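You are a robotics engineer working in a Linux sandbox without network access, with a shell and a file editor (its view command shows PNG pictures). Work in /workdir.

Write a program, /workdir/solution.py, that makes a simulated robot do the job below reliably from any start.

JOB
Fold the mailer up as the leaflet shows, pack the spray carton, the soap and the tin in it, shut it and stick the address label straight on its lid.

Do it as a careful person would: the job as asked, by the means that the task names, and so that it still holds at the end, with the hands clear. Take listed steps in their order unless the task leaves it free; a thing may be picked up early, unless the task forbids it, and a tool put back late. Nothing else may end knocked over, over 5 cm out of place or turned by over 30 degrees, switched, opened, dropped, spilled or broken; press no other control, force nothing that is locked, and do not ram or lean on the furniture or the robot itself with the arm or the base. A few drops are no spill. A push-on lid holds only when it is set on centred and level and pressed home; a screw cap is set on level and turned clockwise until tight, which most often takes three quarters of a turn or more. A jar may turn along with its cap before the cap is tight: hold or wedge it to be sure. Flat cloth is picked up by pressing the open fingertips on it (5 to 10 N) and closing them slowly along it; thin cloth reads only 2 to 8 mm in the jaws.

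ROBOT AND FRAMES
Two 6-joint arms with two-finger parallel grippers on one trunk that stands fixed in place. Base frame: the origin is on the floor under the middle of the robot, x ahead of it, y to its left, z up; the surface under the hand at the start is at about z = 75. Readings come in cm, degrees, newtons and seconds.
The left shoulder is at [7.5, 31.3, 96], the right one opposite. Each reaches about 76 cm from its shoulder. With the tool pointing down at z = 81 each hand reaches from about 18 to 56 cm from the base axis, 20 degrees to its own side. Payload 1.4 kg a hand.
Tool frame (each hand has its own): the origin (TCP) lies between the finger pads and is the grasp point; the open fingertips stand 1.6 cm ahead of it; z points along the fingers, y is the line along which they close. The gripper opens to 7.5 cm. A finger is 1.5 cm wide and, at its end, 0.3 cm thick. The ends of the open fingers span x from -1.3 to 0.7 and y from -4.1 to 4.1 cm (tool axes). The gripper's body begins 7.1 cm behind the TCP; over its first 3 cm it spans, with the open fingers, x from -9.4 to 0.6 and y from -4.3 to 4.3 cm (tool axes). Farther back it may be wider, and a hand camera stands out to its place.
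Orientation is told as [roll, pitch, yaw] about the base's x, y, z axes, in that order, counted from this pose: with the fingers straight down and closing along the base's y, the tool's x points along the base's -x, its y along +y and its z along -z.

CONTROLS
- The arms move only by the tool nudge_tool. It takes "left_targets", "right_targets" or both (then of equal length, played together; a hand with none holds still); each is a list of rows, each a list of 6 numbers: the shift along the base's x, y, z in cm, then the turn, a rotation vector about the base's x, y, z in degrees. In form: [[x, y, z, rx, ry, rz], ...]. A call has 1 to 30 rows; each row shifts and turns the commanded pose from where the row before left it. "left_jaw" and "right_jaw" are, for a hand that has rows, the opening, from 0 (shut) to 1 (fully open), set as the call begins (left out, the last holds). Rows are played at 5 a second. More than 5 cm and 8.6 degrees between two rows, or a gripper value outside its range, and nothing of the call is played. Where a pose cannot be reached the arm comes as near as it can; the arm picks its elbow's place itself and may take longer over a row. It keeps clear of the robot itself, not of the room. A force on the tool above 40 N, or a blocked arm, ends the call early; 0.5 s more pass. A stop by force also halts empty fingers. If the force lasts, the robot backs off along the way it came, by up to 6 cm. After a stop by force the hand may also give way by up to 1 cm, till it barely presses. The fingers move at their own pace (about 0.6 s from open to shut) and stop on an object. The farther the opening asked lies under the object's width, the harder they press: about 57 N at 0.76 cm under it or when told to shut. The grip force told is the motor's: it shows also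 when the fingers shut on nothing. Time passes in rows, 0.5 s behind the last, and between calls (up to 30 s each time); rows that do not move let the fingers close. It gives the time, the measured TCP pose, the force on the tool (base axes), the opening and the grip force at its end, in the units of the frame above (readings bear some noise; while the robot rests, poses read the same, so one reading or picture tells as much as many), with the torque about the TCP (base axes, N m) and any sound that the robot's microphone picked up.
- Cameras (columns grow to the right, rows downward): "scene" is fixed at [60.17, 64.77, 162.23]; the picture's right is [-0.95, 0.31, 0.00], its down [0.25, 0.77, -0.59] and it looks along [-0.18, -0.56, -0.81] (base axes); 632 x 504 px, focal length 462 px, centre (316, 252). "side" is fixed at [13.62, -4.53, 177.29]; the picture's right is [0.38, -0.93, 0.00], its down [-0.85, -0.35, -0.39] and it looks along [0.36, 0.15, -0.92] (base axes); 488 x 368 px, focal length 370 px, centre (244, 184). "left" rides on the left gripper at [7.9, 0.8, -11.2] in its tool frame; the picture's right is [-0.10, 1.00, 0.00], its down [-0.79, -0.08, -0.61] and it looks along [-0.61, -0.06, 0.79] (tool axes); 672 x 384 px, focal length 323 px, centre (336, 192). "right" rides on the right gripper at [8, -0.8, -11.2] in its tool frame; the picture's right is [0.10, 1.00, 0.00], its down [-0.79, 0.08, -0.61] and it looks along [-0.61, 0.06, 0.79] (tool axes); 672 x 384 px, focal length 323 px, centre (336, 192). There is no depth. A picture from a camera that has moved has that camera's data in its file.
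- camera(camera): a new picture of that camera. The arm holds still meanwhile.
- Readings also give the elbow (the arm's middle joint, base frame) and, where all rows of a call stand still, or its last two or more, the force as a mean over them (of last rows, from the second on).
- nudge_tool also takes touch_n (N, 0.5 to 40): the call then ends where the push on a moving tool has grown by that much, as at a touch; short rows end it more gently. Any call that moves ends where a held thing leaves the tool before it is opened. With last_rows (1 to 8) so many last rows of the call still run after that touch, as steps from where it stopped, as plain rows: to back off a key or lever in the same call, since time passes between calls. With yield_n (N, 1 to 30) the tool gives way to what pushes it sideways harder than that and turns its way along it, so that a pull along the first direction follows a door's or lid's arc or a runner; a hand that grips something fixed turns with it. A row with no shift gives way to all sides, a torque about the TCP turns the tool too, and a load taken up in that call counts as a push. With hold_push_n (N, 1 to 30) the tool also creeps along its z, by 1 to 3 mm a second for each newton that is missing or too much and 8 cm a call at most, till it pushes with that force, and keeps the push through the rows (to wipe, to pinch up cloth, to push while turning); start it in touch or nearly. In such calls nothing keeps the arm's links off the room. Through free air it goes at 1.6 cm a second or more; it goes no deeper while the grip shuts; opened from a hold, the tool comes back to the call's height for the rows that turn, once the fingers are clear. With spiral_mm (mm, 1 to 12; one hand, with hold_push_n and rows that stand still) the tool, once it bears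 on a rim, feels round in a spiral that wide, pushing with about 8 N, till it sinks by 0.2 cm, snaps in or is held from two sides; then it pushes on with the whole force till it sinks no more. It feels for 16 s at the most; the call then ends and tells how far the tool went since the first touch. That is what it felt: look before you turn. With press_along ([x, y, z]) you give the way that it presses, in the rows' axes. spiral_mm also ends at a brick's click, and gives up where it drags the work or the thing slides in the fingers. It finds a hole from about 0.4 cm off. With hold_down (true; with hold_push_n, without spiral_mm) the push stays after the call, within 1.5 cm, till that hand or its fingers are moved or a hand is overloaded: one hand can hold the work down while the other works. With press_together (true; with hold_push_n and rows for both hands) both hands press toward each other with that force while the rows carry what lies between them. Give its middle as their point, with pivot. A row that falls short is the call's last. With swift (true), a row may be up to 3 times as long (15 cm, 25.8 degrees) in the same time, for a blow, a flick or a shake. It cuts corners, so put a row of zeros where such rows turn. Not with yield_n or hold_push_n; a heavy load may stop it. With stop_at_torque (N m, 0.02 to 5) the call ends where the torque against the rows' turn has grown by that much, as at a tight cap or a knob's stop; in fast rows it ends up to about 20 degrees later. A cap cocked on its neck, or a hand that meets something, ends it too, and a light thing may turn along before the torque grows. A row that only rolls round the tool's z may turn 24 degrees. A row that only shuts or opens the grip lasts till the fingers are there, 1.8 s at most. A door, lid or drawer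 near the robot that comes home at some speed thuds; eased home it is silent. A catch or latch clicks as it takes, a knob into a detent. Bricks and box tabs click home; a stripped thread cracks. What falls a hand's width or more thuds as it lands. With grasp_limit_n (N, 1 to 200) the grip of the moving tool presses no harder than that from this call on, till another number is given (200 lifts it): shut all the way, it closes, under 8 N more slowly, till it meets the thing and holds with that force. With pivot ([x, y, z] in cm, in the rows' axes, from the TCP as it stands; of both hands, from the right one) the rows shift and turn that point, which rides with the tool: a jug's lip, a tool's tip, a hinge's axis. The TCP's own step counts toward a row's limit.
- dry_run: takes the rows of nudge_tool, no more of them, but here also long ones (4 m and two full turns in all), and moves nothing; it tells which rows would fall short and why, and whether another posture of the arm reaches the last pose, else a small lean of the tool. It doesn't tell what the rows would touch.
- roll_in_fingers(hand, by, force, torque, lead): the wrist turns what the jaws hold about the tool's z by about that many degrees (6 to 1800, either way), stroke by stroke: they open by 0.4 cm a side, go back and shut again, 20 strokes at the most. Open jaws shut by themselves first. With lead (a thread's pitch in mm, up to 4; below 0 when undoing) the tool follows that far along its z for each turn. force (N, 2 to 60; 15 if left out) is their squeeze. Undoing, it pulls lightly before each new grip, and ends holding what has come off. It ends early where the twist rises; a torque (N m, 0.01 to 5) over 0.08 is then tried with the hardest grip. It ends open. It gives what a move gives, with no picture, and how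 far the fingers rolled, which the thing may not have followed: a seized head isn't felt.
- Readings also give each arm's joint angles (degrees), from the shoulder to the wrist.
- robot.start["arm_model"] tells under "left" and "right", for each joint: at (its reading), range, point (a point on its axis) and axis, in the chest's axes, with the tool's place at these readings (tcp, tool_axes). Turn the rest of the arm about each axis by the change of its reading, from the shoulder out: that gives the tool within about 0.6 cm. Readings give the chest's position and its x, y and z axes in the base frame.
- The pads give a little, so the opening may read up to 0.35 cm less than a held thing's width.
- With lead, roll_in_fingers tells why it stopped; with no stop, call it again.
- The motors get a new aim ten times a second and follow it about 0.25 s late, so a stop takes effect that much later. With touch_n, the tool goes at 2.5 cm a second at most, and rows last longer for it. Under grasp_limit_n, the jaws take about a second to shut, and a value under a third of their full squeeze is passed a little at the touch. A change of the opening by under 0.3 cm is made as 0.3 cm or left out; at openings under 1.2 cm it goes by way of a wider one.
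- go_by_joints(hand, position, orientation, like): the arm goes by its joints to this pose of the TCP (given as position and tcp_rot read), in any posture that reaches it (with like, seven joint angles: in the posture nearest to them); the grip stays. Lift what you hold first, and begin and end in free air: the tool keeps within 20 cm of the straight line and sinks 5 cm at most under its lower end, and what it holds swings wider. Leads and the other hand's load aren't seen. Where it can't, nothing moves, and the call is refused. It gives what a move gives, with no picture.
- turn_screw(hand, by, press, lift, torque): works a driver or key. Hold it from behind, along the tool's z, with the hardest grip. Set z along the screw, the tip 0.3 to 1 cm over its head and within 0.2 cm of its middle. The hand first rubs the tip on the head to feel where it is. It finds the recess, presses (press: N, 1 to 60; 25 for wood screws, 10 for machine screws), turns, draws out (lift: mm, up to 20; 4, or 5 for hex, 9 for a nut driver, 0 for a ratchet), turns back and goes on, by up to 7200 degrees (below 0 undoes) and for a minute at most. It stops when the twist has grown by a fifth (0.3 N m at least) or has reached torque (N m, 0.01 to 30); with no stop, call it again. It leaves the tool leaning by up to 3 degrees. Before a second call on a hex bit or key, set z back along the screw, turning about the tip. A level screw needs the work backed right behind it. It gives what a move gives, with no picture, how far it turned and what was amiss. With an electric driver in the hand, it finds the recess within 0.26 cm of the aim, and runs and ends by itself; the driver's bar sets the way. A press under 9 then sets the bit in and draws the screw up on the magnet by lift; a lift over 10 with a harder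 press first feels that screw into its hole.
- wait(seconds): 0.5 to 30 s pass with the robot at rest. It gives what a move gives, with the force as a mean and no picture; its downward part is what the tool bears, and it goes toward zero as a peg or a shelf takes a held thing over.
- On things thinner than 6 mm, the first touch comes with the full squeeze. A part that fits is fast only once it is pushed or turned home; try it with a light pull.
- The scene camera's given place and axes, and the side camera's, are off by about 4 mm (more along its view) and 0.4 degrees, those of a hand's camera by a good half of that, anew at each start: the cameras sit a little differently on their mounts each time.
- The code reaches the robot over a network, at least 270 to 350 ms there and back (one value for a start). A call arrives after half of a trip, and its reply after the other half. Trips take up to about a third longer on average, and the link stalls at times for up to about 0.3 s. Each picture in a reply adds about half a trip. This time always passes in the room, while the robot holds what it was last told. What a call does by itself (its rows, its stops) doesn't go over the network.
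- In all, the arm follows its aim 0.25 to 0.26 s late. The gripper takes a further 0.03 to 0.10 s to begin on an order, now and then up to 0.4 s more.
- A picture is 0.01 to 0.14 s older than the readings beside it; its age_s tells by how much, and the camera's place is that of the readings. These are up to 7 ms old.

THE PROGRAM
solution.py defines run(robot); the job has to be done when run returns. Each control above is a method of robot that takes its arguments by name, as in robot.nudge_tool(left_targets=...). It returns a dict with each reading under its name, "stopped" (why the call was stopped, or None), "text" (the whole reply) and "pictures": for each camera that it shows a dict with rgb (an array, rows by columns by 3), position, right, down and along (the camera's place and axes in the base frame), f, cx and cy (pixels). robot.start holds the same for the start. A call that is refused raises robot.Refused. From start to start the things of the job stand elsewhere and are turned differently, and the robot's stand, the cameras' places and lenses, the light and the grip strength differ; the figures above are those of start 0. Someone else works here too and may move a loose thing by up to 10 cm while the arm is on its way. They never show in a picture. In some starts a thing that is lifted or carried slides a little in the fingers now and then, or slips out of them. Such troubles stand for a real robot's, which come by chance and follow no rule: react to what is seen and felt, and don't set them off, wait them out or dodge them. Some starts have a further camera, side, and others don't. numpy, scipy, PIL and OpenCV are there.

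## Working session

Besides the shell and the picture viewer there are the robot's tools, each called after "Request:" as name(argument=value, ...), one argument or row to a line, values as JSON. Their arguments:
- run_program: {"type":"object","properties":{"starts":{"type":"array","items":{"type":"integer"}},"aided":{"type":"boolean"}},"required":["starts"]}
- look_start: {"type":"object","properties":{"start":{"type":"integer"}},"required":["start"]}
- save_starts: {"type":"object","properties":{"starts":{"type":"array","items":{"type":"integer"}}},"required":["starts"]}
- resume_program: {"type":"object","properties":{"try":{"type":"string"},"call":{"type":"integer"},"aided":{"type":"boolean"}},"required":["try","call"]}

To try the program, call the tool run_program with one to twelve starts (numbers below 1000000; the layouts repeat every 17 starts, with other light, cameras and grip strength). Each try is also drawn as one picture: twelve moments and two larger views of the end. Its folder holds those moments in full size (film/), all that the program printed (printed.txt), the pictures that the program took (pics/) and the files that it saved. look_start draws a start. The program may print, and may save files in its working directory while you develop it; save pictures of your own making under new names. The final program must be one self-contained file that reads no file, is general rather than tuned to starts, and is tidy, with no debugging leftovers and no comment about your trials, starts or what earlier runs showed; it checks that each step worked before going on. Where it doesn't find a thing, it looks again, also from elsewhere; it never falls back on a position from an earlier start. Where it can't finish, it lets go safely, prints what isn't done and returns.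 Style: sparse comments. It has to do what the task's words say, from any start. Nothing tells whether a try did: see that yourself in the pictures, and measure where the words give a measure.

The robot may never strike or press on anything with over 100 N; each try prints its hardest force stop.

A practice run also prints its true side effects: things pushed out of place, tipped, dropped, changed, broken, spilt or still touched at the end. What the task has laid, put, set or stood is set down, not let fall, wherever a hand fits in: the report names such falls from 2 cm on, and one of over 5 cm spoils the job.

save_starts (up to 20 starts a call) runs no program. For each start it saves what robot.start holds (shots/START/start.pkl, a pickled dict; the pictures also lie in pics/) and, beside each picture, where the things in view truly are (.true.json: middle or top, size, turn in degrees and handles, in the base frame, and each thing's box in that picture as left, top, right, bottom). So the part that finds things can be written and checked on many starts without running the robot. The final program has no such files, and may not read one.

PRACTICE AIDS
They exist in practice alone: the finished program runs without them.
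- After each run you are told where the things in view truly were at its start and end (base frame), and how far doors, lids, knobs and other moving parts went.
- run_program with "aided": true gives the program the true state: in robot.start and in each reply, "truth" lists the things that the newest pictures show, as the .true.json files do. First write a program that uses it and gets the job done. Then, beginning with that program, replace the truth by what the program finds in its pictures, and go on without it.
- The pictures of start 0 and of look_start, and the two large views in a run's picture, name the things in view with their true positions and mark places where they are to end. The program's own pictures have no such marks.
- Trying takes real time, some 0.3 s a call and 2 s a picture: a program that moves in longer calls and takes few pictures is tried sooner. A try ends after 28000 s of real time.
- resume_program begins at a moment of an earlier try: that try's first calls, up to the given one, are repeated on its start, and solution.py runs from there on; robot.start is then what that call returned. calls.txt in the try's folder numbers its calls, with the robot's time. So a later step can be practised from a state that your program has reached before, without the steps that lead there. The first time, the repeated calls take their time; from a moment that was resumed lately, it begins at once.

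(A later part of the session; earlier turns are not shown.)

Request:
run_program(
  starts=[209,214,215,226,231,232,210,207],
  aided=true,
)

```text
start 209: the program ran to its end; ended at 1113 s after 616 calls; force stops 0; side effects: none; picture: runs/121_start209/film.png
truly, at the start (base frame, cm): mailer middle [28.8, 15.5, 75.1], turned -114.0 degrees; spray carton middle [38.8, 46.6, 75.9], turned -67.0 degrees; mailer inside top [29.2, 15.3, 75.3], turned -114.0 degrees; soap middle [27.2, -19.9, 75.8], turned -86.0 degrees; tin middle [48.7, 30.7, 75.8], turned 78.0 degrees; address label middle [35.7, -27.0, 82.5], turned -96.0 degrees; mailer right wall top middle [21.7, -0.1, 75.1], turned to 0.0 degrees (shut 90.0, open 0.0); mailer right inner wall middle [20.2, -3.5, 75.1], turned to 0.0 degrees (shut 90.0, open 0.0); mailer right back ear middle [32.0, 0.8, 75.1], turned to 0.0 degrees (shut 90.0, open 0.0); mailer right outer wall middle [23.3, 3.3, 75.1], turned to -0.0 degrees (shut 90.0, open 0.0); mailer right lid wing middle [40.6, -2.2, 75.1], turned to 0.0 degrees (shut 90.0, open 0.0); mailer right front ear middle [15.7, 8.2, 75.1], turned to -0.0 degrees (shut 90.0, open 0.0); mailer back wall middle [37.1, 11.7, 75.1], turned to -0.0 degrees (shut 90.0, open 0.0); mailer lid middle [45.2, 8.0, 75.1], turned to -0.0 degrees (shut 90.0, open 0.0); label feeder middle [40.0, -27.4, 78.7], turned -96.0 degrees; mailer front wall middle [20.5, 19.2, 75.1], turned to 0.0 degrees (shut 90.0, open 0.0)
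truly, at the end (base frame, cm): address label middle [41.0, -0.5, 82.1], turned -89.0 degrees; label feeder middle [40.0, -27.4, 78.7], turned -96.0 degrees; mailer right wall top middle [41.5, -8.5, 82.1], turned to 89.0 degrees (shut 90.0, open 0.0); mailer left wall top middle [40.9, 10.5, 82.1], turned to 88.5 degrees (shut 90.0, open 0.0); mailer right front ear middle [38.4, -8.6, 78.5], turned to 89.5 degrees (shut 90.0, open 0.0); mailer left front ear middle [37.8, 10.4, 78.5], turned to 89.6 degrees (shut 90.0, open 0.0); mailer right outer wall middle [41.5, -8.9, 78.6], turned to 89.6 degrees (shut 90.0, open 0.0); mailer left outer wall middle [40.9, 10.8, 78.6], turned to 89.6 degrees (shut 90.0, open 0.0); mailer right lid wing middle [41.7, -7.8, 79.3], turned to 89.2 degrees (shut 90.0, open 0.0); mailer right inner wall middle [41.5, -8.2, 78.7], turned to 90.4 degrees (shut 90.0, open 0.0); mailer left lid wing middle [41.1, 9.7, 79.3], turned to 89.2 degrees (shut 90.0, open 0.0); mailer left inner wall middle [40.9, 10.1, 78.7], turned to 90.9 degrees (shut 90.0, open 0.0); mailer lid middle [41.3, 1.0, 81.8], turned to 91.4 degrees (shut 90.0, open 0.0); mailer front wall middle [35.5, 0.8, 78.6], turned to 89.3 degrees (shut 90.0, open 0.0); mailer tuck flap middle [35.8, 0.8, 78.5], turned to 88.2 degrees (shut 90.0, open 0.0); mailer back wall middle [46.8, 1.1, 78.6], turned to 91.0 degrees (shut 90.0, open 0.0)
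truly, parts that move: mailer right wall top turns from 90 (shut) to 0 (open) degrees: 0 at the start, 0 to 98.6 on the way, 89 at the end; mailer right inner wall turns from 90 (shut) to 0 (open) degrees: 0 at the start, 0 to 108.7 on the way, 90.4 at the end; mailer right back ear turns from 90 (shut) to 0 (open) degrees: 0 at the start, -0.1 to 172 on the way, 89.5 at the end; mailer right outer wall turns from 90 (shut) to 0 (open) degrees: -0 at the start, -0 to 90.4 on the way, 89.6 at the end; mailer right lid wing turns from 90 (shut) to 0 (open) degrees: 0 at the start, 0 to 163.3 on the way, 89.2 at the end; mailer right front ear turns from 90 (shut) to 0 (open) degrees: -0 at the start, -2.5 to 172 on the way, 89.5 at the end; mailer back wall turns from 90 (shut) to 0 (open) degrees: -0 at the start, -0 to 92.5 on the way, 91 at the end; mailer lid turns from 90 (shut) to 0 (open) degrees: -0 at the start, -34.7 to 91.5 on the way, 91.4 at the end

start 214: the program ran to its end; ended at 1139 s after 617 calls; force stops 0; side effects: none; picture: runs/121_start214/film.png
truly, at the start (base frame, cm): mailer middle [29.0, 2.5, 75.1], turned -112.0 degrees; spray carton middle [53.5, 31.6, 75.9], turned 167.0 degrees; mailer inside top [29.3, 2.4, 75.3], turned -112.0 degrees; soap middle [21.7, -29.3, 75.8], turned 73.0 degrees; tin middle [26.9, 31.8, 75.8], turned 62.0 degrees; address label middle [36.8, -28.7, 82.5], turned -71.0 degrees; mailer left inner wall middle [36.8, 21.8, 75.1], turned to 0.0 degrees (shut 90.0, open 0.0); mailer right back ear middle [32.7, -12.0, 75.1], turned to 0.0 degrees (shut 90.0, open 0.0); mailer left wall top middle [35.4, 18.3, 75.1], turned to 0.0 degrees (shut 90.0, open 0.0); mailer left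 outer wall middle [34.0, 14.8, 75.1], turned to -0.0 degrees (shut 90.0, open 0.0); mailer right outer wall middle [23.9, -9.8, 75.1], turned to -0.0 degrees (shut 90.0, open 0.0); mailer right wall top middle [22.5, -13.3, 75.1], turned to 0.0 degrees (shut 90.0, open 0.0); mailer back wall middle [37.4, -0.9, 75.1], turned to -0.0 degrees (shut 90.0, open 0.0); mailer right lid wing middle [41.4, -14.7, 75.1], turned to 0.0 degrees (shut 90.0, open 0.0); mailer left front ear middle [25.2, 17.0, 75.1], turned to -0.0 degrees (shut 90.0, open 0.0); mailer left back ear middle [41.8, 10.2, 75.1], turned to 0.0 degrees (shut 90.0, open 0.0)
truly, at the end (base frame, cm): address label middle [40.9, -0.8, 82.0], turned -90.0 degrees; label feeder middle [40.8, -27.3, 78.7], turned -71.0 degrees; mailer right wall top middle [40.9, -8.2, 82.1], turned to 88.1 degrees (shut 90.0, open 0.0); mailer left wall top middle [40.7, 10.8, 82.1], turned to 88.1 degrees (shut 90.0, open 0.0); mailer right outer wall middle [40.9, -8.5, 78.6], turned to 89.6 degrees (shut 90.0, open 0.0); mailer right lid wing middle [41.1, -7.4, 79.3], turned to 89.2 degrees (shut 90.0, open 0.0); mailer right inner wall middle [40.9, -7.8, 78.7], turned to 91.3 degrees (shut 90.0, open 0.0); mailer left outer wall middle [40.7, 11.2, 78.6], turned to 89.6 degrees (shut 90.0, open 0.0); mailer left lid wing middle [40.9, 10.1, 79.3], turned to 89.2 degrees (shut 90.0, open 0.0); mailer left inner wall middle [40.8, 10.5, 78.7], turned to 91.3 degrees (shut 90.0, open 0.0); mailer lid middle [40.9, 1.3, 81.8], turned to 91.5 degrees (shut 90.0, open 0.0); mailer front wall middle [35.2, 1.3, 78.6], turned to 89.4 degrees (shut 90.0, open 0.0); mailer tuck flap middle [35.5, 1.3, 78.5], turned to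 88.1 degrees (shut 90.0, open 0.0); mailer back wall middle [46.4, 1.4, 78.6], turned to 90.9 degrees (shut 90.0, open 0.0); mailer leaflet middle [74.9, 14.1, 88.3], turned -89.0 degrees
truly, parts that move: mailer left inner wall turns from 90 (shut) to 0 (open) degrees: 0 at the start, 0 to 106.7 on the way, 91.3 at the end; mailer right back ear turns from 90 (shut) to 0 (open) degrees: 0 at the start, -0.1 to 172 on the way, 89.5 at the end; mailer left wall top turns from 90 (shut) to 0 (open) degrees: 0 at the start, 0 to 98.3 on the way, 88.1 at the end; mailer left outer wall turns from 90 (shut) to 0 (open) degrees: -0 at the start, -0.1 to 90.5 on the way, 89.6 at the end; mailer right outer wall turns from 90 (shut) to 0 (open) degrees: -0 at the start, -0 to 90.5 on the way, 89.6 at the end; mailer right wall top turns from 90 (shut) to 0 (open) degrees: 0 at the start, 0 to 98.8 on the way, 88.1 at the end; mailer back wall turns from 90 (shut) to 0 (open) degrees: -0 at the start, -0 to 92.4 on the way, 90.9 at the end; mailer right lid wing turns from 90 (shut) to 0 (open) degrees: 0 at the start, 0 to 163.9 on the way, 89.2 at the end

start 215: the program ran to its end; ended at 1039 s after 596 calls; force stops 0; side effects: none; picture: runs/121_start215/film.png
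truly, at the start (base frame, cm): mailer middle [29.4, 13.2, 75.1], turned -113.0 degrees; spray carton middle [47.5, 42.4, 75.9], turned -138.0 degrees; mailer inside top [29.7, 13.1, 75.3], turned -113.0 degrees; soap middle [23.1, -21.0, 75.8], turned -171.0 degrees; tin middle [49.0, 27.4, 75.8], turned -150.0 degrees; address label middle [37.8, -31.2, 82.5], turned -90.0 degrees; mailer right wall top middle [22.6, -2.4, 75.1], turned to 0.0 degrees (shut 90.0, open 0.0); mailer right inner wall middle [21.1, -5.8, 75.1], turned to 0.0 degrees (shut 90.0, open 0.0); mailer right outer wall middle [24.1, 1.0, 75.1], turned to -0.0 degrees (shut 90.0, open 0.0); mailer right back ear middle [32.8, -1.3, 75.1], turned to 0.0 degrees (shut 90.0, open 0.0); mailer right lid wing middle [41.4, -4.3, 75.1], turned to 0.0 degrees (shut 90.0, open 0.0); mailer right front ear middle [16.4, 5.8, 75.1], turned to -0.0 degrees (shut 90.0, open 0.0); mailer back wall middle [37.7, 9.6, 75.1], turned to -0.0 degrees (shut 90.0, open 0.0); mailer lid middle [45.9, 6.1, 75.1], turned to -0.0 degrees (shut 90.0, open 0.0); mailer front wall middle [21.1, 16.9, 75.1], turned to 0.0 degrees (shut 90.0, open 0.0); mailer left front ear middle [25.9, 27.8, 75.1], turned to -0.0 degrees (shut 90.0, open 0.0)
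truly, at the end (base frame, cm): address label middle [40.6, -1.1, 82.0], turned -90.0 degrees; mailer right wall top middle [40.4, -8.8, 82.1], turned to 87.5 degrees (shut 90.0, open 0.0); mailer left wall top middle [40.8, 10.3, 82.1], turned to 88.5 degrees (shut 90.0, open 0.0); label feeder middle [42.1, -31.2, 78.7], turned -90.0 degrees; mailer left front ear middle [37.7, 10.3, 78.5], turned to 89.6 degrees (shut 90.0, open 0.0); mailer right outer wall middle [40.4, -9.1, 78.6], turned to 89.6 degrees (shut 90.0, open 0.0); mailer right lid wing middle [40.6, -8.0, 79.3], turned to 89.2 degrees (shut 90.0, open 0.0); mailer right inner wall middle [40.4, -8.4, 78.7], turned to 91.9 degrees (shut 90.0, open 0.0); mailer left outer wall middle [40.8, 10.6, 78.6], turned to 89.6 degrees (shut 90.0, open 0.0); mailer left lid wing middle [41.0, 9.5, 79.3], turned to 89.2 degrees (shut 90.0, open 0.0); mailer left inner wall middle [40.8, 9.9, 78.7], turned to 90.9 degrees (shut 90.0, open 0.0); mailer lid middle [40.7, 0.7, 81.8], turned to 91.4 degrees (shut 90.0, open 0.0); mailer front wall middle [34.9, 0.9, 78.6], turned to 89.4 degrees (shut 90.0, open 0.0); mailer tuck flap middle [35.2, 0.9, 78.5], turned to 88.2 degrees (shut 90.0, open 0.0); mailer back wall middle [46.2, 0.6, 78.6], turned to 91.0 degrees (shut 90.0, open 0.0)
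truly, parts that move: mailer right wall top turns from 90 (shut) to 0 (open) degrees: 0 at the start, 0 to 99 on the way, 87.5 at the end; mailer right inner wall turns from 90 (shut) to 0 (open) degrees: 0 at the start, 0 to 111 on the way, 91.9 at the end; mailer right outer wall turns from 90 (shut) to 0 (open) degrees: -0 at the start, -0.1 to 90.4 on the way, 89.6 at the end; mailer right back ear turns from 90 (shut) to 0 (open) degrees: 0 at the start, -0.1 to 172 on the way, 89.5 at the end; mailer right lid wing turns from 90 (shut) to 0 (open) degrees: 0 at the start, 0 to 165 on the way, 89.2 at the end; mailer right front ear turns from 90 (shut) to 0 (open) degrees: -0 at the start, -2.4 to 172 on the way, 89.5 at the end; mailer back wall turns from 90 (shut) to 0 (open) degrees: -0 at the start, -0 to 92.4 on the way, 91 at the end; mailer lid turns from 90 (shut) to 0 (open) degrees: -0 at the start, -32.5 to 91.4 on the way, 91.4 at the end

start 226: the program ran to its end; ended at 920 s after 520 calls; force stops 0; side effects: soap was let fall 4 cm into its place; picture: runs/121_start226/film.png
truly, at the start (base frame, cm): mailer middle [28.8, 15.5, 75.1], turned -114.0 degrees; spray carton middle [38.8, 46.6, 75.9], turned -67.0 degrees; mailer inside top [29.2, 15.3, 75.3], turned -114.0 degrees; soap middle [27.2, -19.9, 75.8], turned -86.0 degrees; tin middle [48.7, 30.7, 75.8], turned 78.0 degrees; address label middle [35.7, -27.0, 82.5], turned -96.0 degrees; mailer right inner wall middle [20.2, -3.5, 75.1], turned to 0.0 degrees (shut 90.0, open 0.0); mailer right wall top middle [21.7, -0.1, 75.1], turned to 0.0 degrees (shut 90.0, open 0.0); mailer right back ear middle [32.0, 0.8, 75.1], turned to 0.0 degrees (shut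 90.0, open 0.0); mailer right outer wall middle [23.3, 3.3, 75.1], turned to -0.0 degrees (shut 90.0, open 0.0); mailer right lid wing middle [40.6, -2.2, 75.1], turned to 0.0 degrees (shut 90.0, open 0.0); mailer right front ear middle [15.7, 8.2, 75.1], turned to -0.0 degrees (shut 90.0, open 0.0); mailer back wall middle [37.1, 11.7, 75.1], turned to -0.0 degrees (shut 90.0, open 0.0); mailer lid middle [45.2, 8.0, 75.1], turned to -0.0 degrees (shut 90.0, open 0.0); label feeder middle [40.0, -27.4, 78.7], turned -96.0 degrees; mailer front wall middle [20.5, 19.2, 75.1], turned to 0.0 degrees (shut 90.0, open 0.0)
truly, at the end (base frame, cm): mailer middle [40.9, -0.1, 75.1], turned -91.0 degrees; spray carton middle [43.0, 2.6, 76.2], turned -88.0 degrees; mailer inside top [41.3, -0.1, 75.3], turned -91.0 degrees; soap middle [42.3, -8.2, 77.6], turned -180.0 degrees; tin middle [39.0, 3.5, 76.1], turned 80.0 degrees; address label middle [35.7, -27.0, 82.5], turned -96.0 degrees; label feeder middle [40.0, -27.4, 78.7], turned -96.0 degrees; mailer right lid wing middle [46.5, -11.4, 87.5], turned to 0.0 degrees (shut 90.0, open 0.0); mailer right wall top middle [40.8, -9.6, 82.1], turned to 77.3 degrees (shut 90.0, open 0.0); mailer left lid wing middle [46.8, 11.1, 87.5], turned to 0.0 degrees (shut 90.0, open 0.0); mailer left wall top middle [41.0, 9.4, 82.1], turned to 86.5 degrees (shut 90.0, open 0.0); mailer right outer wall middle [40.8, -9.9, 78.6], turned to 89.7 degrees (shut 90.0, open 0.0); mailer right inner wall middle [40.8, -9.3, 78.8], turned to 102.4 degrees (shut 90.0, open 0.0); mailer left outer wall middle [41.0, 9.8, 78.6], turned to 89.6 degrees (shut 90.0, open 0.0); mailer left inner wall middle [41.0, 9.0, 78.7], turned to 92.9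 degrees (shut 90.0, open 0.0); mailer left back ear middle [44.2, 9.4, 78.5], turned to 89.5 degrees (shut 90.0, open 0.0)
truly, parts that move: mailer right inner wall turns from 90 (shut) to 0 (open) degrees: 0 at the start, 0 to 132.9 on the way, 102.4 at the end; mailer right wall top turns from 90 (shut) to 0 (open) degrees: 0 at the start, 0 to 89.8 on the way, 77.3 at the end; mailer right back ear turns from 90 (shut) to 0 (open) degrees: 0 at the start, -0.1 to 172 on the way, 89.7 at the end; mailer right outer wall turns from 90 (shut) to 0 (open) degrees: -0 at the start, -0 to 90.5 on the way, 89.7 at the end; mailer right lid wing turns from 90 (shut) to 0 (open) degrees: 0 at the start, 0 to 0 on the way, 0 at the end; mailer right front ear turns from 90 (shut) to 0 (open) degrees: -0 at the start, -2.3 to 172 on the way, 89.5 at the end; mailer back wall turns from 90 (shut) to 0 (open) degrees: -0 at the start, -0 to 92.4 on the way, 89.4 at the end; mailer lid turns from 90 (shut) to 0 (open) degrees: -0 at the start, -1.3 to -0 on the way, -0.2 at the end

start 231: the program ran to its end; ended at 1118 s after 608 calls; force stops 0; side effects: none; picture: runs/121_start231/film.png
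truly, at the start (base frame, cm): mailer middle [29.0, 2.5, 75.1], turned -112.0 degrees; spray carton middle [53.5, 31.6, 75.9], turned 167.0 degrees; mailer inside top [29.3, 2.4, 75.3], turned -112.0 degrees; soap middle [21.7, -29.3, 75.8], turned 73.0 degrees; tin middle [26.9, 31.8, 75.8], turned 62.0 degrees; address label middle [36.8, -28.7, 82.5], turned -71.0 degrees; mailer left outer wall middle [34.0, 14.8, 75.1], turned to -0.0 degrees (shut 90.0, open 0.0); mailer left front ear middle [25.2, 17.0, 75.1], turned to -0.0 degrees (shut 90.0, open 0.0); mailer left wall top middle [35.4, 18.3, 75.1], turned to 0.0 degrees (shut 90.0, open 0.0); mailer left inner wall middle [36.8, 21.8, 75.1], turned to 0.0 degrees (shut 90.0, open 0.0); mailer left back ear middle [41.8, 10.2, 75.1], turned to 0.0 degrees (shut 90.0, open 0.0); mailer front wall middle [20.6, 6.0, 75.1], turned to 0.0 degrees (shut 90.0, open 0.0); mailer right back ear middle [32.7, -12.0, 75.1], turned to 0.0 degrees (shut 90.0, open 0.0); mailer right wall top middle [22.5, -13.3, 75.1], turned to 0.0 degrees (shut 90.0, open 0.0); mailer right outer wall middle [23.9, -9.8, 75.1], turned to -0.0 degrees (shut 90.0, open 0.0); mailer right inner wall middle [21.1, -16.7, 75.1], turned to 0.0 degrees (shut 90.0, open 0.0)
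truly, at the end (base frame, cm): soap middle [39.1, -5.0, 76.1], turned -1.0 degrees; tin middle [39.3, 4.2, 76.1], turned 59.0 degrees; address label middle [41.4, -0.3, 82.8], turned -91.0 degrees; label feeder middle [40.8, -27.3, 78.7], turned -71.0 degrees; mailer right wall top middle [41.0, -8.4, 82.1], turned to 88.0 degrees (shut 90.0, open 0.0); mailer left wall top middle [41.1, 10.6, 82.1], turned to 87.1 degrees (shut 90.0, open 0.0); mailer right lid wing middle [40.9, -7.7, 80.1], turned to 89.0 degrees (shut 90.0, open 0.0); mailer right front ear middle [37.9, -8.4, 78.5], turned to 89.5 degrees (shut 90.0, open 0.0); mailer left lid wing middle [41.0, 9.8, 80.1], turned to 89.0 degrees (shut 90.0, open 0.0); mailer right outer wall middle [41.0, -8.8, 78.6], turned to 89.6 degrees (shut 90.0, open 0.0); mailer right inner wall middle [41.0, -8.1, 78.7], turned to 91.4 degrees (shut 90.0, open 0.0); mailer left outer wall middle [41.1, 10.9, 78.6], turned to 89.6 degrees (shut 90.0, open 0.0); mailer left inner wall middle [41.1, 10.2, 78.7], turned to 92.3 degrees (shut 90.0, open 0.0); mailer lid middle [41.2, 1.1, 82.7], turned to 83.5 degrees (shut 90.0, open 0.0); mailer tuck flap middle [35.7, 1.1, 80.2], turned to 95.3 degrees (shut 90.0, open 0.0); mailer front wall middle [35.4, 1.1, 78.6], turned to 89.3 degrees (shut 90.0, open 0.0)
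truly, parts that move: mailer left outer wall turns from 90 (shut) to 0 (open) degrees: -0 at the start, -0.1 to 90.6 on the way, 89.6 at the end; mailer left front ear turns from 90 (shut) to 0 (open) degrees: -0 at the start, -2.7 to 172 on the way, 89.6 at the end; mailer left wall top turns from 90 (shut) to 0 (open) degrees: 0 at the start, 0 to 97.7 on the way, 87.1 at the end; mailer left inner wall turns from 90 (shut) to 0 (open) degrees: 0 at the start, 0 to 108.8 on the way, 92.3 at the end; mailer left back ear turns from 90 (shut) to 0 (open) degrees: 0 at the start, -0.1 to 172 on the way, 89.5 at the end; mailer front wall turns from 90 (shut) to 0 (open) degrees: 0 at the start, 0 to 135.9 on the way, 89.3 at the end; mailer right back ear turns from 90 (shut) to 0 (open) degrees: 0 at the start, -0.1 to 172 on the way, 89.5 at the end; mailer right wall top turns from 90 (shut) to 0 (open) degrees: 0 at the start, 0 to 97.8 on the way, 88 at the end

start 232: the program ran to its end; ended at 1057 s after 583 calls; force stops 0; side effects: none; picture: runs/121_start232/film.png
truly, at the start (base frame, cm): mailer middle [29.4, 13.2, 75.1], turned -113.0 degrees; spray carton middle [47.5, 42.4, 75.9], turned -138.0 degrees; mailer inside top [29.7, 13.1, 75.3], turned -113.0 degrees; soap middle [23.1, -21.0, 75.8], turned -171.0 degrees; tin middle [49.0, 27.4, 75.8], turned -150.0 degrees; address label middle [37.8, -31.2, 82.5], turned -90.0 degrees; mailer right wall top middle [22.6, -2.4, 75.1], turned to 0.0 degrees (shut 90.0, open 0.0); mailer right inner wall middle [21.1, -5.8, 75.1], turned to 0.0 degrees (shut 90.0, open 0.0); mailer right outer wall middle [24.1, 1.0, 75.1], turned to -0.0 degrees (shut 90.0, open 0.0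); mailer right back ear middle [32.8, -1.3, 75.1], turned to 0.0 degrees (shut 90.0, open 0.0); mailer right lid wing middle [41.4, -4.3, 75.1], turned to 0.0 degrees (shut 90.0, open 0.0); mailer right front ear middle [16.4, 5.8, 75.1], turned to -0.0 degrees (shut 90.0, open 0.0); mailer back wall middle [37.7, 9.6, 75.1], turned to -0.0 degrees (shut 90.0, open 0.0); mailer left front ear middle [25.9, 27.8, 75.1], turned to -0.0 degrees (shut 90.0, open 0.0); mailer left inner wall middle [37.7, 32.3, 75.1], turned to 0.0 degrees (shut 90.0, open 0.0); mailer lid middle [45.9, 6.1, 75.1], turned to -0.0 degrees (shut 90.0, open 0.0)
truly, at the end (base frame, cm): address label middle [40.3, -0.4, 82.0], turned -90.0 degrees; mailer right wall top middle [40.3, -8.1, 82.1], turned to 87.7 degrees (shut 90.0, open 0.0); mailer left wall top middle [40.3, 10.9, 82.1], turned to 88.1 degrees (shut 90.0, open 0.0); mailer right front ear middle [37.2, -8.1, 78.5], turned to 89.6 degrees (shut 90.0, open 0.0); label feeder middle [42.1, -31.2, 78.7], turned -89.0 degrees; mailer right outer wall middle [40.3, -8.4, 78.6], turned to 89.6 degrees (shut 90.0, open 0.0); mailer right lid wing middle [40.5, -7.3, 79.3], turned to 90.5 degrees (shut 90.0, open 0.0); mailer right inner wall middle [40.3, -7.7, 78.7], turned to 91.7 degrees (shut 90.0, open 0.0); mailer left outer wall middle [40.3, 11.3, 78.6], turned to 89.6 degrees (shut 90.0, open 0.0); mailer left lid wing middle [40.5, 10.1, 79.3], turned to 89.2 degrees (shut 90.0, open 0.0); mailer left inner wall middle [40.3, 10.6, 78.7], turned to 91.3 degrees (shut 90.0, open 0.0); mailer lid middle [40.4, 1.4, 81.8], turned to 91.5 degrees (shut 90.0, open 0.0); mailer front wall middle [34.6, 1.4, 78.6], turned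 to 89.4 degrees (shut 90.0, open 0.0); mailer tuck flap middle [34.9, 1.4, 78.5], turned to 88.1 degrees (shut 90.0, open 0.0); mailer back wall middle [45.9, 1.4, 78.6], turned to 90.9 degrees (shut 90.0, open 0.0)
truly, parts that move: mailer right wall top turns from 90 (shut) to 0 (open) degrees: 0 at the start, 0 to 98.5 on the way, 87.7 at the end; mailer right inner wall turns from 90 (shut) to 0 (open) degrees: 0 at the start, 0 to 110.7 on the way, 91.7 at the end; mailer right outer wall turns from 90 (shut) to 0 (open) degrees: -0 at the start, -0 to 90.4 on the way, 89.6 at the end; mailer right back ear turns from 90 (shut) to 0 (open) degrees: 0 at the start, -0.1 to 172 on the way, 89.5 at the end; mailer right lid wing turns from 90 (shut) to 0 (open) degrees: 0 at the start, 0 to 167.3 on the way, 90.5 at the end; mailer right front ear turns from 90 (shut) to 0 (open) degrees: -0 at the start, -2.4 to 172 on the way, 89.6 at the end; mailer back wall turns from 90 (shut) to 0 (open) degrees: -0 at the start, -0.2 to 92.4 on the way, 90.9 at the end; mailer left front ear turns from 90 (shut) to 0 (open) degrees: -0 at the start, -2.4 to 172 on the way, 89.5 at the end

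start 210: the program ran to its end; ended at 1022 s after 536 calls; force stops 0; side effects: none; picture: runs/121_start210/film.png
truly, at the start (base frame, cm): mailer middle [27.8, 7.2, 75.1], turned -88.0 degrees; spray carton middle [53.5, 29.5, 75.9], turned 62.0 degrees; mailer inside top [28.2, 7.2, 75.3], turned -88.0 degrees; soap middle [31.9, -28.6, 75.8], turned 1.0 degrees; tin middle [49.7, 40.5, 75.8], turned 170.0 degrees; address label middle [43.6, -26.1, 82.5], turned -72.0 degrees; mailer right wall top middle [28.2, -9.9, 75.1], turned to 0.0 degrees (shut 90.0, open 0.0); mailer right outer wall middle [28.1, -6.1, 75.1], turned to -0.0 degrees (shut 90.0, open 0.0); mailer right inner wall middle [28.3, -13.6, 75.1], turned to 0.0 degrees (shut 90.0, open 0.0); mailer right back ear middle [37.0, -4.6, 75.1], turned to 0.0 degrees (shut 90.0, open 0.0); mailer right front ear middle [19.1, -5.1, 75.1], turned to -0.0 degrees (shut 90.0, open 0.0); mailer right lid wing middle [46.1, -3.6, 75.1], turned to 0.0 degrees (shut 90.0, open 0.0); mailer back wall middle [36.9, 7.4, 75.1], turned to -0.0 degrees (shut 90.0, open 0.0); label feeder middle [47.7, -24.7, 78.7], turned -72.0 degrees; mailer lid middle [45.8, 7.7, 75.1], turned to -0.0 degrees (shut 90.0, open 0.0); mailer front wall middle [18.7, 6.9, 75.1], turned to -0.0 degrees (shut 90.0, open 0.0)
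truly, at the end (base frame, cm): mailer middle [41.2, 0.7, 75.1], turned -90.0 degrees; spray carton middle [43.5, 3.0, 76.2], turned -90.0 degrees; mailer inside top [41.6, 0.7, 75.3], turned -90.0 degrees; soap middle [41.1, -5.0, 76.1], turned 1.0 degrees; tin middle [39.3, 3.5, 76.1], turned 157.0 degrees; address label middle [41.1, -1.0, 82.0], turned -91.0 degrees; mailer right wall top middle [41.2, -8.8, 82.1], turned to 90.2 degrees (shut 90.0, open 0.0); mailer left wall top middle [41.2, 10.2, 82.1], turned to 88.7 degrees (shut 90.0, open 0.0); mailer right front ear middle [38.0, -8.8, 78.5], turned to 89.5 degrees (shut 90.0, open 0.0); label feeder middle [47.7, -24.7, 78.7], turned -72.0 degrees; mailer left front ear middle [38.1, 10.2, 78.5], turned to 89.6 degrees (shut 90.0, open 0.0); mailer right outer wall middle [41.2, -9.2, 78.6], turned to 89.6 degrees (shut 90.0, open 0.0); mailer left outer wall middle [41.2, 10.5, 78.6], turned to 89.6 degrees (shut 90.0, open 0.0); mailer right lid wing middle [41.4, -8.1, 79.3], turned to 89.3 degrees (shut 90.0, open 0.0); mailer left lid wing middle [41.4, 9.4, 79.3], turned to 89.2 degrees (shut 90.0, open 0.0); mailer right inner wall middle [41.2, -8.5, 78.7], turned to 89.2 degrees (shut 90.0, open 0.0)
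truly, parts that move: mailer right wall top turns from 90 (shut) to 0 (open) degrees: 0 at the start, 0 to 96.9 on the way, 90.2 at the end; mailer right outer wall turns from 90 (shut) to 0 (open) degrees: -0 at the start, -0 to 90.4 on the way, 89.6 at the end; mailer right inner wall turns from 90 (shut) to 0 (open) degrees: 0 at the start, 0 to 100.2 on the way, 89.2 at the end; mailer right back ear turns from 90 (shut) to 0 (open) degrees: 0 at the start, -0.1 to 172 on the way, 89.5 at the end; mailer right front ear turns from 90 (shut) to 0 (open) degrees: -0 at the start, -2.2 to 172 on the way, 89.5 at the end; mailer right lid wing turns from 90 (shut) to 0 (open) degrees: 0 at the start, 0 to 165.3 on the way, 89.3 at the end; mailer back wall turns from 90 (shut) to 0 (open) degrees: -0 at the start, -0 to 92.4 on the way, 90.9 at the end; mailer lid turns from 90 (shut) to 0 (open) degrees: -0 at the start, -34.9 to 91.5 on the way, 91.5 at the end

start 207: the program ran to its end; ended at 1032 s after 578 calls; force stops 0; side effects: none; picture: runs/121_start207/film.png
truly, at the start (base frame, cm): mailer middle [40.2, 9.2, 75.1], turned -89.0 degrees; spray carton middle [42.0, 47.9, 75.9], turned -150.0 degrees; mailer inside top [40.6, 9.3, 75.3], turned -89.0 degrees; soap middle [31.4, -19.2, 75.8], turned 57.0 degrees; tin middle [29.3, 31.5, 75.8], turned 24.0 degrees; address label middle [54.8, -23.6, 82.5], turned -67.0 degrees; mailer right front ear middle [31.5, -3.0, 75.1], turned to -0.0 degrees (shut 90.0, open 0.0); mailer right outer wall middle [40.5, -4.0, 75.1], turned to -0.0 degrees (shut 90.0, open 0.0); mailer right wall top middle [40.6, -7.8, 75.1], turned to 0.0 degrees (shut 90.0, open 0.0); mailer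 front wall middle [31.1, 9.0, 75.1], turned to 0.0 degrees (shut 90.0, open 0.0); mailer right inner wall middle [40.6, -11.6, 75.1], turned to 0.0 degrees (shut 90.0, open 0.0); mailer left front ear middle [30.9, 21.1, 75.1], turned to -0.0 degrees (shut 90.0, open 0.0); mailer left outer wall middle [39.9, 22.5, 75.1], turned to -0.0 degrees (shut 90.0, open 0.0); mailer left wall top middle [39.8, 26.3, 75.1], turned to 0.0 degrees (shut 90.0, open 0.0); mailer right back ear middle [49.4, -2.6, 75.1], turned to 0.0 degrees (shut 90.0, open 0.0); mailer left inner wall middle [39.7, 30.1, 75.1], turned to 0.0 degrees (shut 90.0, open 0.0)
truly, at the end (base frame, cm): address label middle [41.0, -1.0, 82.0], turned -89.0 degrees; mailer left wall top middle [40.7, 10.6, 82.1], turned to 87.1 degrees (shut 90.0, open 0.0); mailer right wall top middle [40.8, -8.4, 82.1], turned to 88.0 degrees (shut 90.0, open 0.0); mailer left front ear middle [37.5, 10.6, 78.5], turned to 89.5 degrees (shut 90.0, open 0.0); mailer left outer wall middle [40.7, 11.0, 78.6], turned to 89.6 degrees (shut 90.0, open 0.0); mailer right outer wall middle [40.8, -8.8, 78.6], turned to 89.6 degrees (shut 90.0, open 0.0); mailer right lid wing middle [41.0, -7.6, 79.3], turned to 89.2 degrees (shut 90.0, open 0.0); mailer left lid wing middle [40.9, 9.8, 79.3], turned to 90.3 degrees (shut 90.0, open 0.0); mailer left inner wall middle [40.7, 10.2, 78.7], turned to 92.3 degrees (shut 90.0, open 0.0); mailer right inner wall middle [40.8, -8.0, 78.7], turned to 91.4 degrees (shut 90.0, open 0.0); mailer lid middle [40.8, 1.1, 81.8], turned to 91.4 degrees (shut 90.0, open 0.0); mailer front wall middle [35.1, 1.1, 78.6], turned to 89.4 degrees (shut 90.0, open 0.0); mailer tuck flap middle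 [35.4, 1.1, 78.5], turned to 88.2 degrees (shut 90.0, open 0.0); label feeder middle [58.7, -21.9, 78.7], turned -67.0 degrees; mailer back wall middle [46.3, 1.1, 78.6], turned to 91.0 degrees (shut 90.0, open 0.0)
truly, parts that move: mailer right front ear turns from 90 (shut) to 0 (open) degrees: -0 at the start, -1.7 to 172 on the way, 89.5 at the end; mailer right outer wall turns from 90 (shut) to 0 (open) degrees: -0 at the start, -0 to 90.7 on the way, 89.6 at the end; mailer right wall top turns from 90 (shut) to 0 (open) degrees: 0 at the start, 0 to 96 on the way, 88 at the end; mailer front wall turns from 90 (shut) to 0 (open) degrees: 0 at the start, 0 to 135.3 on the way, 89.4 at the end; mailer right inner wall turns from 90 (shut) to 0 (open) degrees: 0 at the start, 0 to 107.4 on the way, 91.4 at the end; mailer left front ear turns from 90 (shut) to 0 (open) degrees: -0 at the start, -1.7 to 172 on the way, 89.5 at the end; mailer left outer wall turns from 90 (shut) to 0 (open) degrees: -0 at the start, -0 to 90.7 on the way, 89.6 at the end; mailer left wall top turns from 90 (shut) to 0 (open) degrees: 0 at the start, 0 to 89.6 on the way, 87.1 at the end
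```

```bash
cd /workdir; ls; ls dev/src; wc -l dev/src/*; cat /tmp/scan.sh; cat /tmp/seg.sh; /tmp/scan.sh 121 | tail -80
```

```text
dev
pics
runs
shots
solution.py
start0
a_base.py
b_see.py
c_rig.py
d_look.py
d_move.py
e_fold.py
e_pack.py
f_shut.py
g_label.py
h_job.py
  128 dev/src/a_base.py
  300 dev/src/b_see.py
   91 dev/src/c_rig.py
  138 dev/src/d_look.py
   97 dev/src/d_move.py
  247 dev/src/e_fold.py
   48 dev/src/e_pack.py
   75 dev/src/f_shut.py
   68 dev/src/g_label.py
   21 dev/src/h_job.py
 1213 total
#!/bin/bash
for d in /workdir/runs/$1_*; do echo "## $(basename $d) $(grep -c 'no side' $d/o.txt)b | $(grep -E 'L1[67][0-9] .*\| F ' $d/o.txt | sed -E 's/.*\| F //' | tr '\n' ';') | lab $(grep ' label' $d/o.txt | tail -1 | sed -E 's/.*true //; s/array//; s/  */ /g')"; grep -E '!!|let go|EXC' $d/o.txt | grep -v heard | sed -E 's/; the commanded pose.*//; s/  */ /g' | cut -c1-190 | head -${2:-8}; grep '^== ' $d/o.txt | grep -v 'let go\|no side' | sed -E 's/^== (insist )?([a-z_A-Z]+).* call ([0-9]+).*/\2 \3/' | awk '{if(NR>1)printf "%s:%d ",substr(n,1,7),$2-c; n=$1;c=$2}END{print ""}'; done
#!/bin/bash
awk -v a=$3 -v b=$4 '{ if (match($0,/^#[0-9]+|@[0-9]+ |call [0-9]+|!! [0-9]+/)) { s=substr($0,RSTART,RLENGTH); gsub(/[^0-9]/,"",s); n=s+0 } if(n>=a&&n<=b) print }' /workdir/runs/$1_start$2/o.txt | sed -E 's/  */ /g; s/\[ /[/g; s/ \]/]/g; s/\.( |\])/\1/g' | cut -c1-190
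## 121_start207 0b |  | lab (([ 0.1, -2.1, 7. ]), 1.0)
survey:20 clear_t:18 drag:14 raise_f:31 raise_f:31 crease_:35 fold_fr:78 bar_wal:62 roll_wa:11 seat_wa:8 unbar:12 roll_wa:11 seat_wa:8 leave_w:9 pack:19 pack:26 pack:26 place_b:17 fold_wi:47 crease_:27 shut:24 take_la:19 stick_l:25 
## 121_start209 0b |  | lab (([-0.3, -1.5, 7.1]), -1.0)
 !! 395 ['the right forearm leant on something, up to 23 N', 'stopped in row 11 (right hand): the arm was blocked (hand on something outside)
 !! 399 ['the right forearm leant on something, up to 5 N']
survey:20 clear_t:28 drag:22 raise_f:31 raise_f:31 crease_:35 fold_fr:78 bar_wal:52 roll_wa:11 seat_wa:8 unbar:12 roll_wa:11 seat_wa:11 leave_w:9 pack:26 pack:47 pack:18 place_b:17 fold_wi:47 crease_:27 shut:24 take_la:27 stick_l:24 
## 121_start210 1b |  | lab (([-0.1, -1.7, 7. ]), -1.0)
survey:19 clear_t:27 drag:12 raise_f:28 raise_f:28 crease_:33 fold_fr:70 bar_wal:48 roll_wa:11 seat_wa:11 unbar:10 roll_wa:11 seat_wa:8 leave_w:8 pack:24 pack:25 pack:17 place_b:15 fold_wi:42 crease_:25 shut:22 take_la:20 stick_l:22 
## 121_start214 0b |  | lab (([ 0.1, -2.1, 7. ]), -1.0)
 !! 576 ["right hand out of reach, approached as far as the arm can: row 1 (row 1: the arm would meet the robot's body; short by 0.4 cm and 0.0 degrees)"]
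survey:20 clear_t:43 drag:22 raise_f:31 raise_f:31 crease_:35 fold_fr:78 bar_wal:63 roll_wa:11 seat_wa:8 unbar:12 roll_wa:11 seat_wa:11 leave_w:9 pack:18 pack:26 pack:26 place_b:17 fold_wi:47 crease_:27 shut:24 take_la:23 stick_l:24 
## 121_start215 0b |  | lab (([ 0. , -1.8, 7. ]), 1.0)
survey:20 clear_t:28 drag:27 raise_f:31 raise_f:31 crease_:35 fold_fr:78 bar_wal:59 roll_wa:11 seat_wa:8 unbar:12 roll_wa:11 seat_wa:11 leave_w:9 pack:19 pack:26 pack:18 place_b:17 fold_wi:47 crease_:27 shut:24 take_la:23 stick_l:24 
## 121_start226 0b |  | lab 
 !! 43 ['the right forearm leant on something, up to 11 N', 'stopped in row 21 (right hand): the arm was blocked (hand on something outside)
 !! 420 ['the right forearm leant on something, up to 22 N']
 !! 424 ['the right forearm leant on something, up to 19 N']
== EXC call 520 Failed('the box would not slide') ['place_box:247'] | linn=93 ltop=86 rinn=102 rtop=77 @40.9,-0.1,-1
survey:20 clear_t:37 drag:22 raise_f:31 raise_f:31 crease_:35 fold_fr:78 bar_wal:52 roll_wa:11 seat_wa:24 unbar:12 roll_wa:11 seat_wa:11 leave_w:9 pack:26 pack:41 pack:18 place_b:51 
## 121_start231 0b |  | lab (([ 0.4, -1.4, 7.8]), -1.0)
survey:20 clear_t:35 drag:22 raise_f:31 raise_f:31 crease_:35 fold_fr:78 bar_wal:59 roll_wa:11 seat_wa:11 unbar:12 roll_wa:11 seat_wa:11 leave_w:9 pack:18 pack:26 pack:26 place_b:17 fold_wi:47 crease_:27 shut:24 take_la:23 stick_l:24 
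## 121_start232 0b |  | lab (([ 0. , -1.8, 7. ]), 0.0)
survey:20 clear_t:28 drag:22 raise_f:31 raise_f:31 crease_:35 fold_fr:78 bar_wal:47 roll_wa:11 seat_wa:11 unbar:12 roll_wa:11 seat_wa:8 leave_w:9 pack:23 pack:26 pack:18 place_b:17 fold_wi:47 crease_:27 shut:24 take_la:23 stick_l:24 
```

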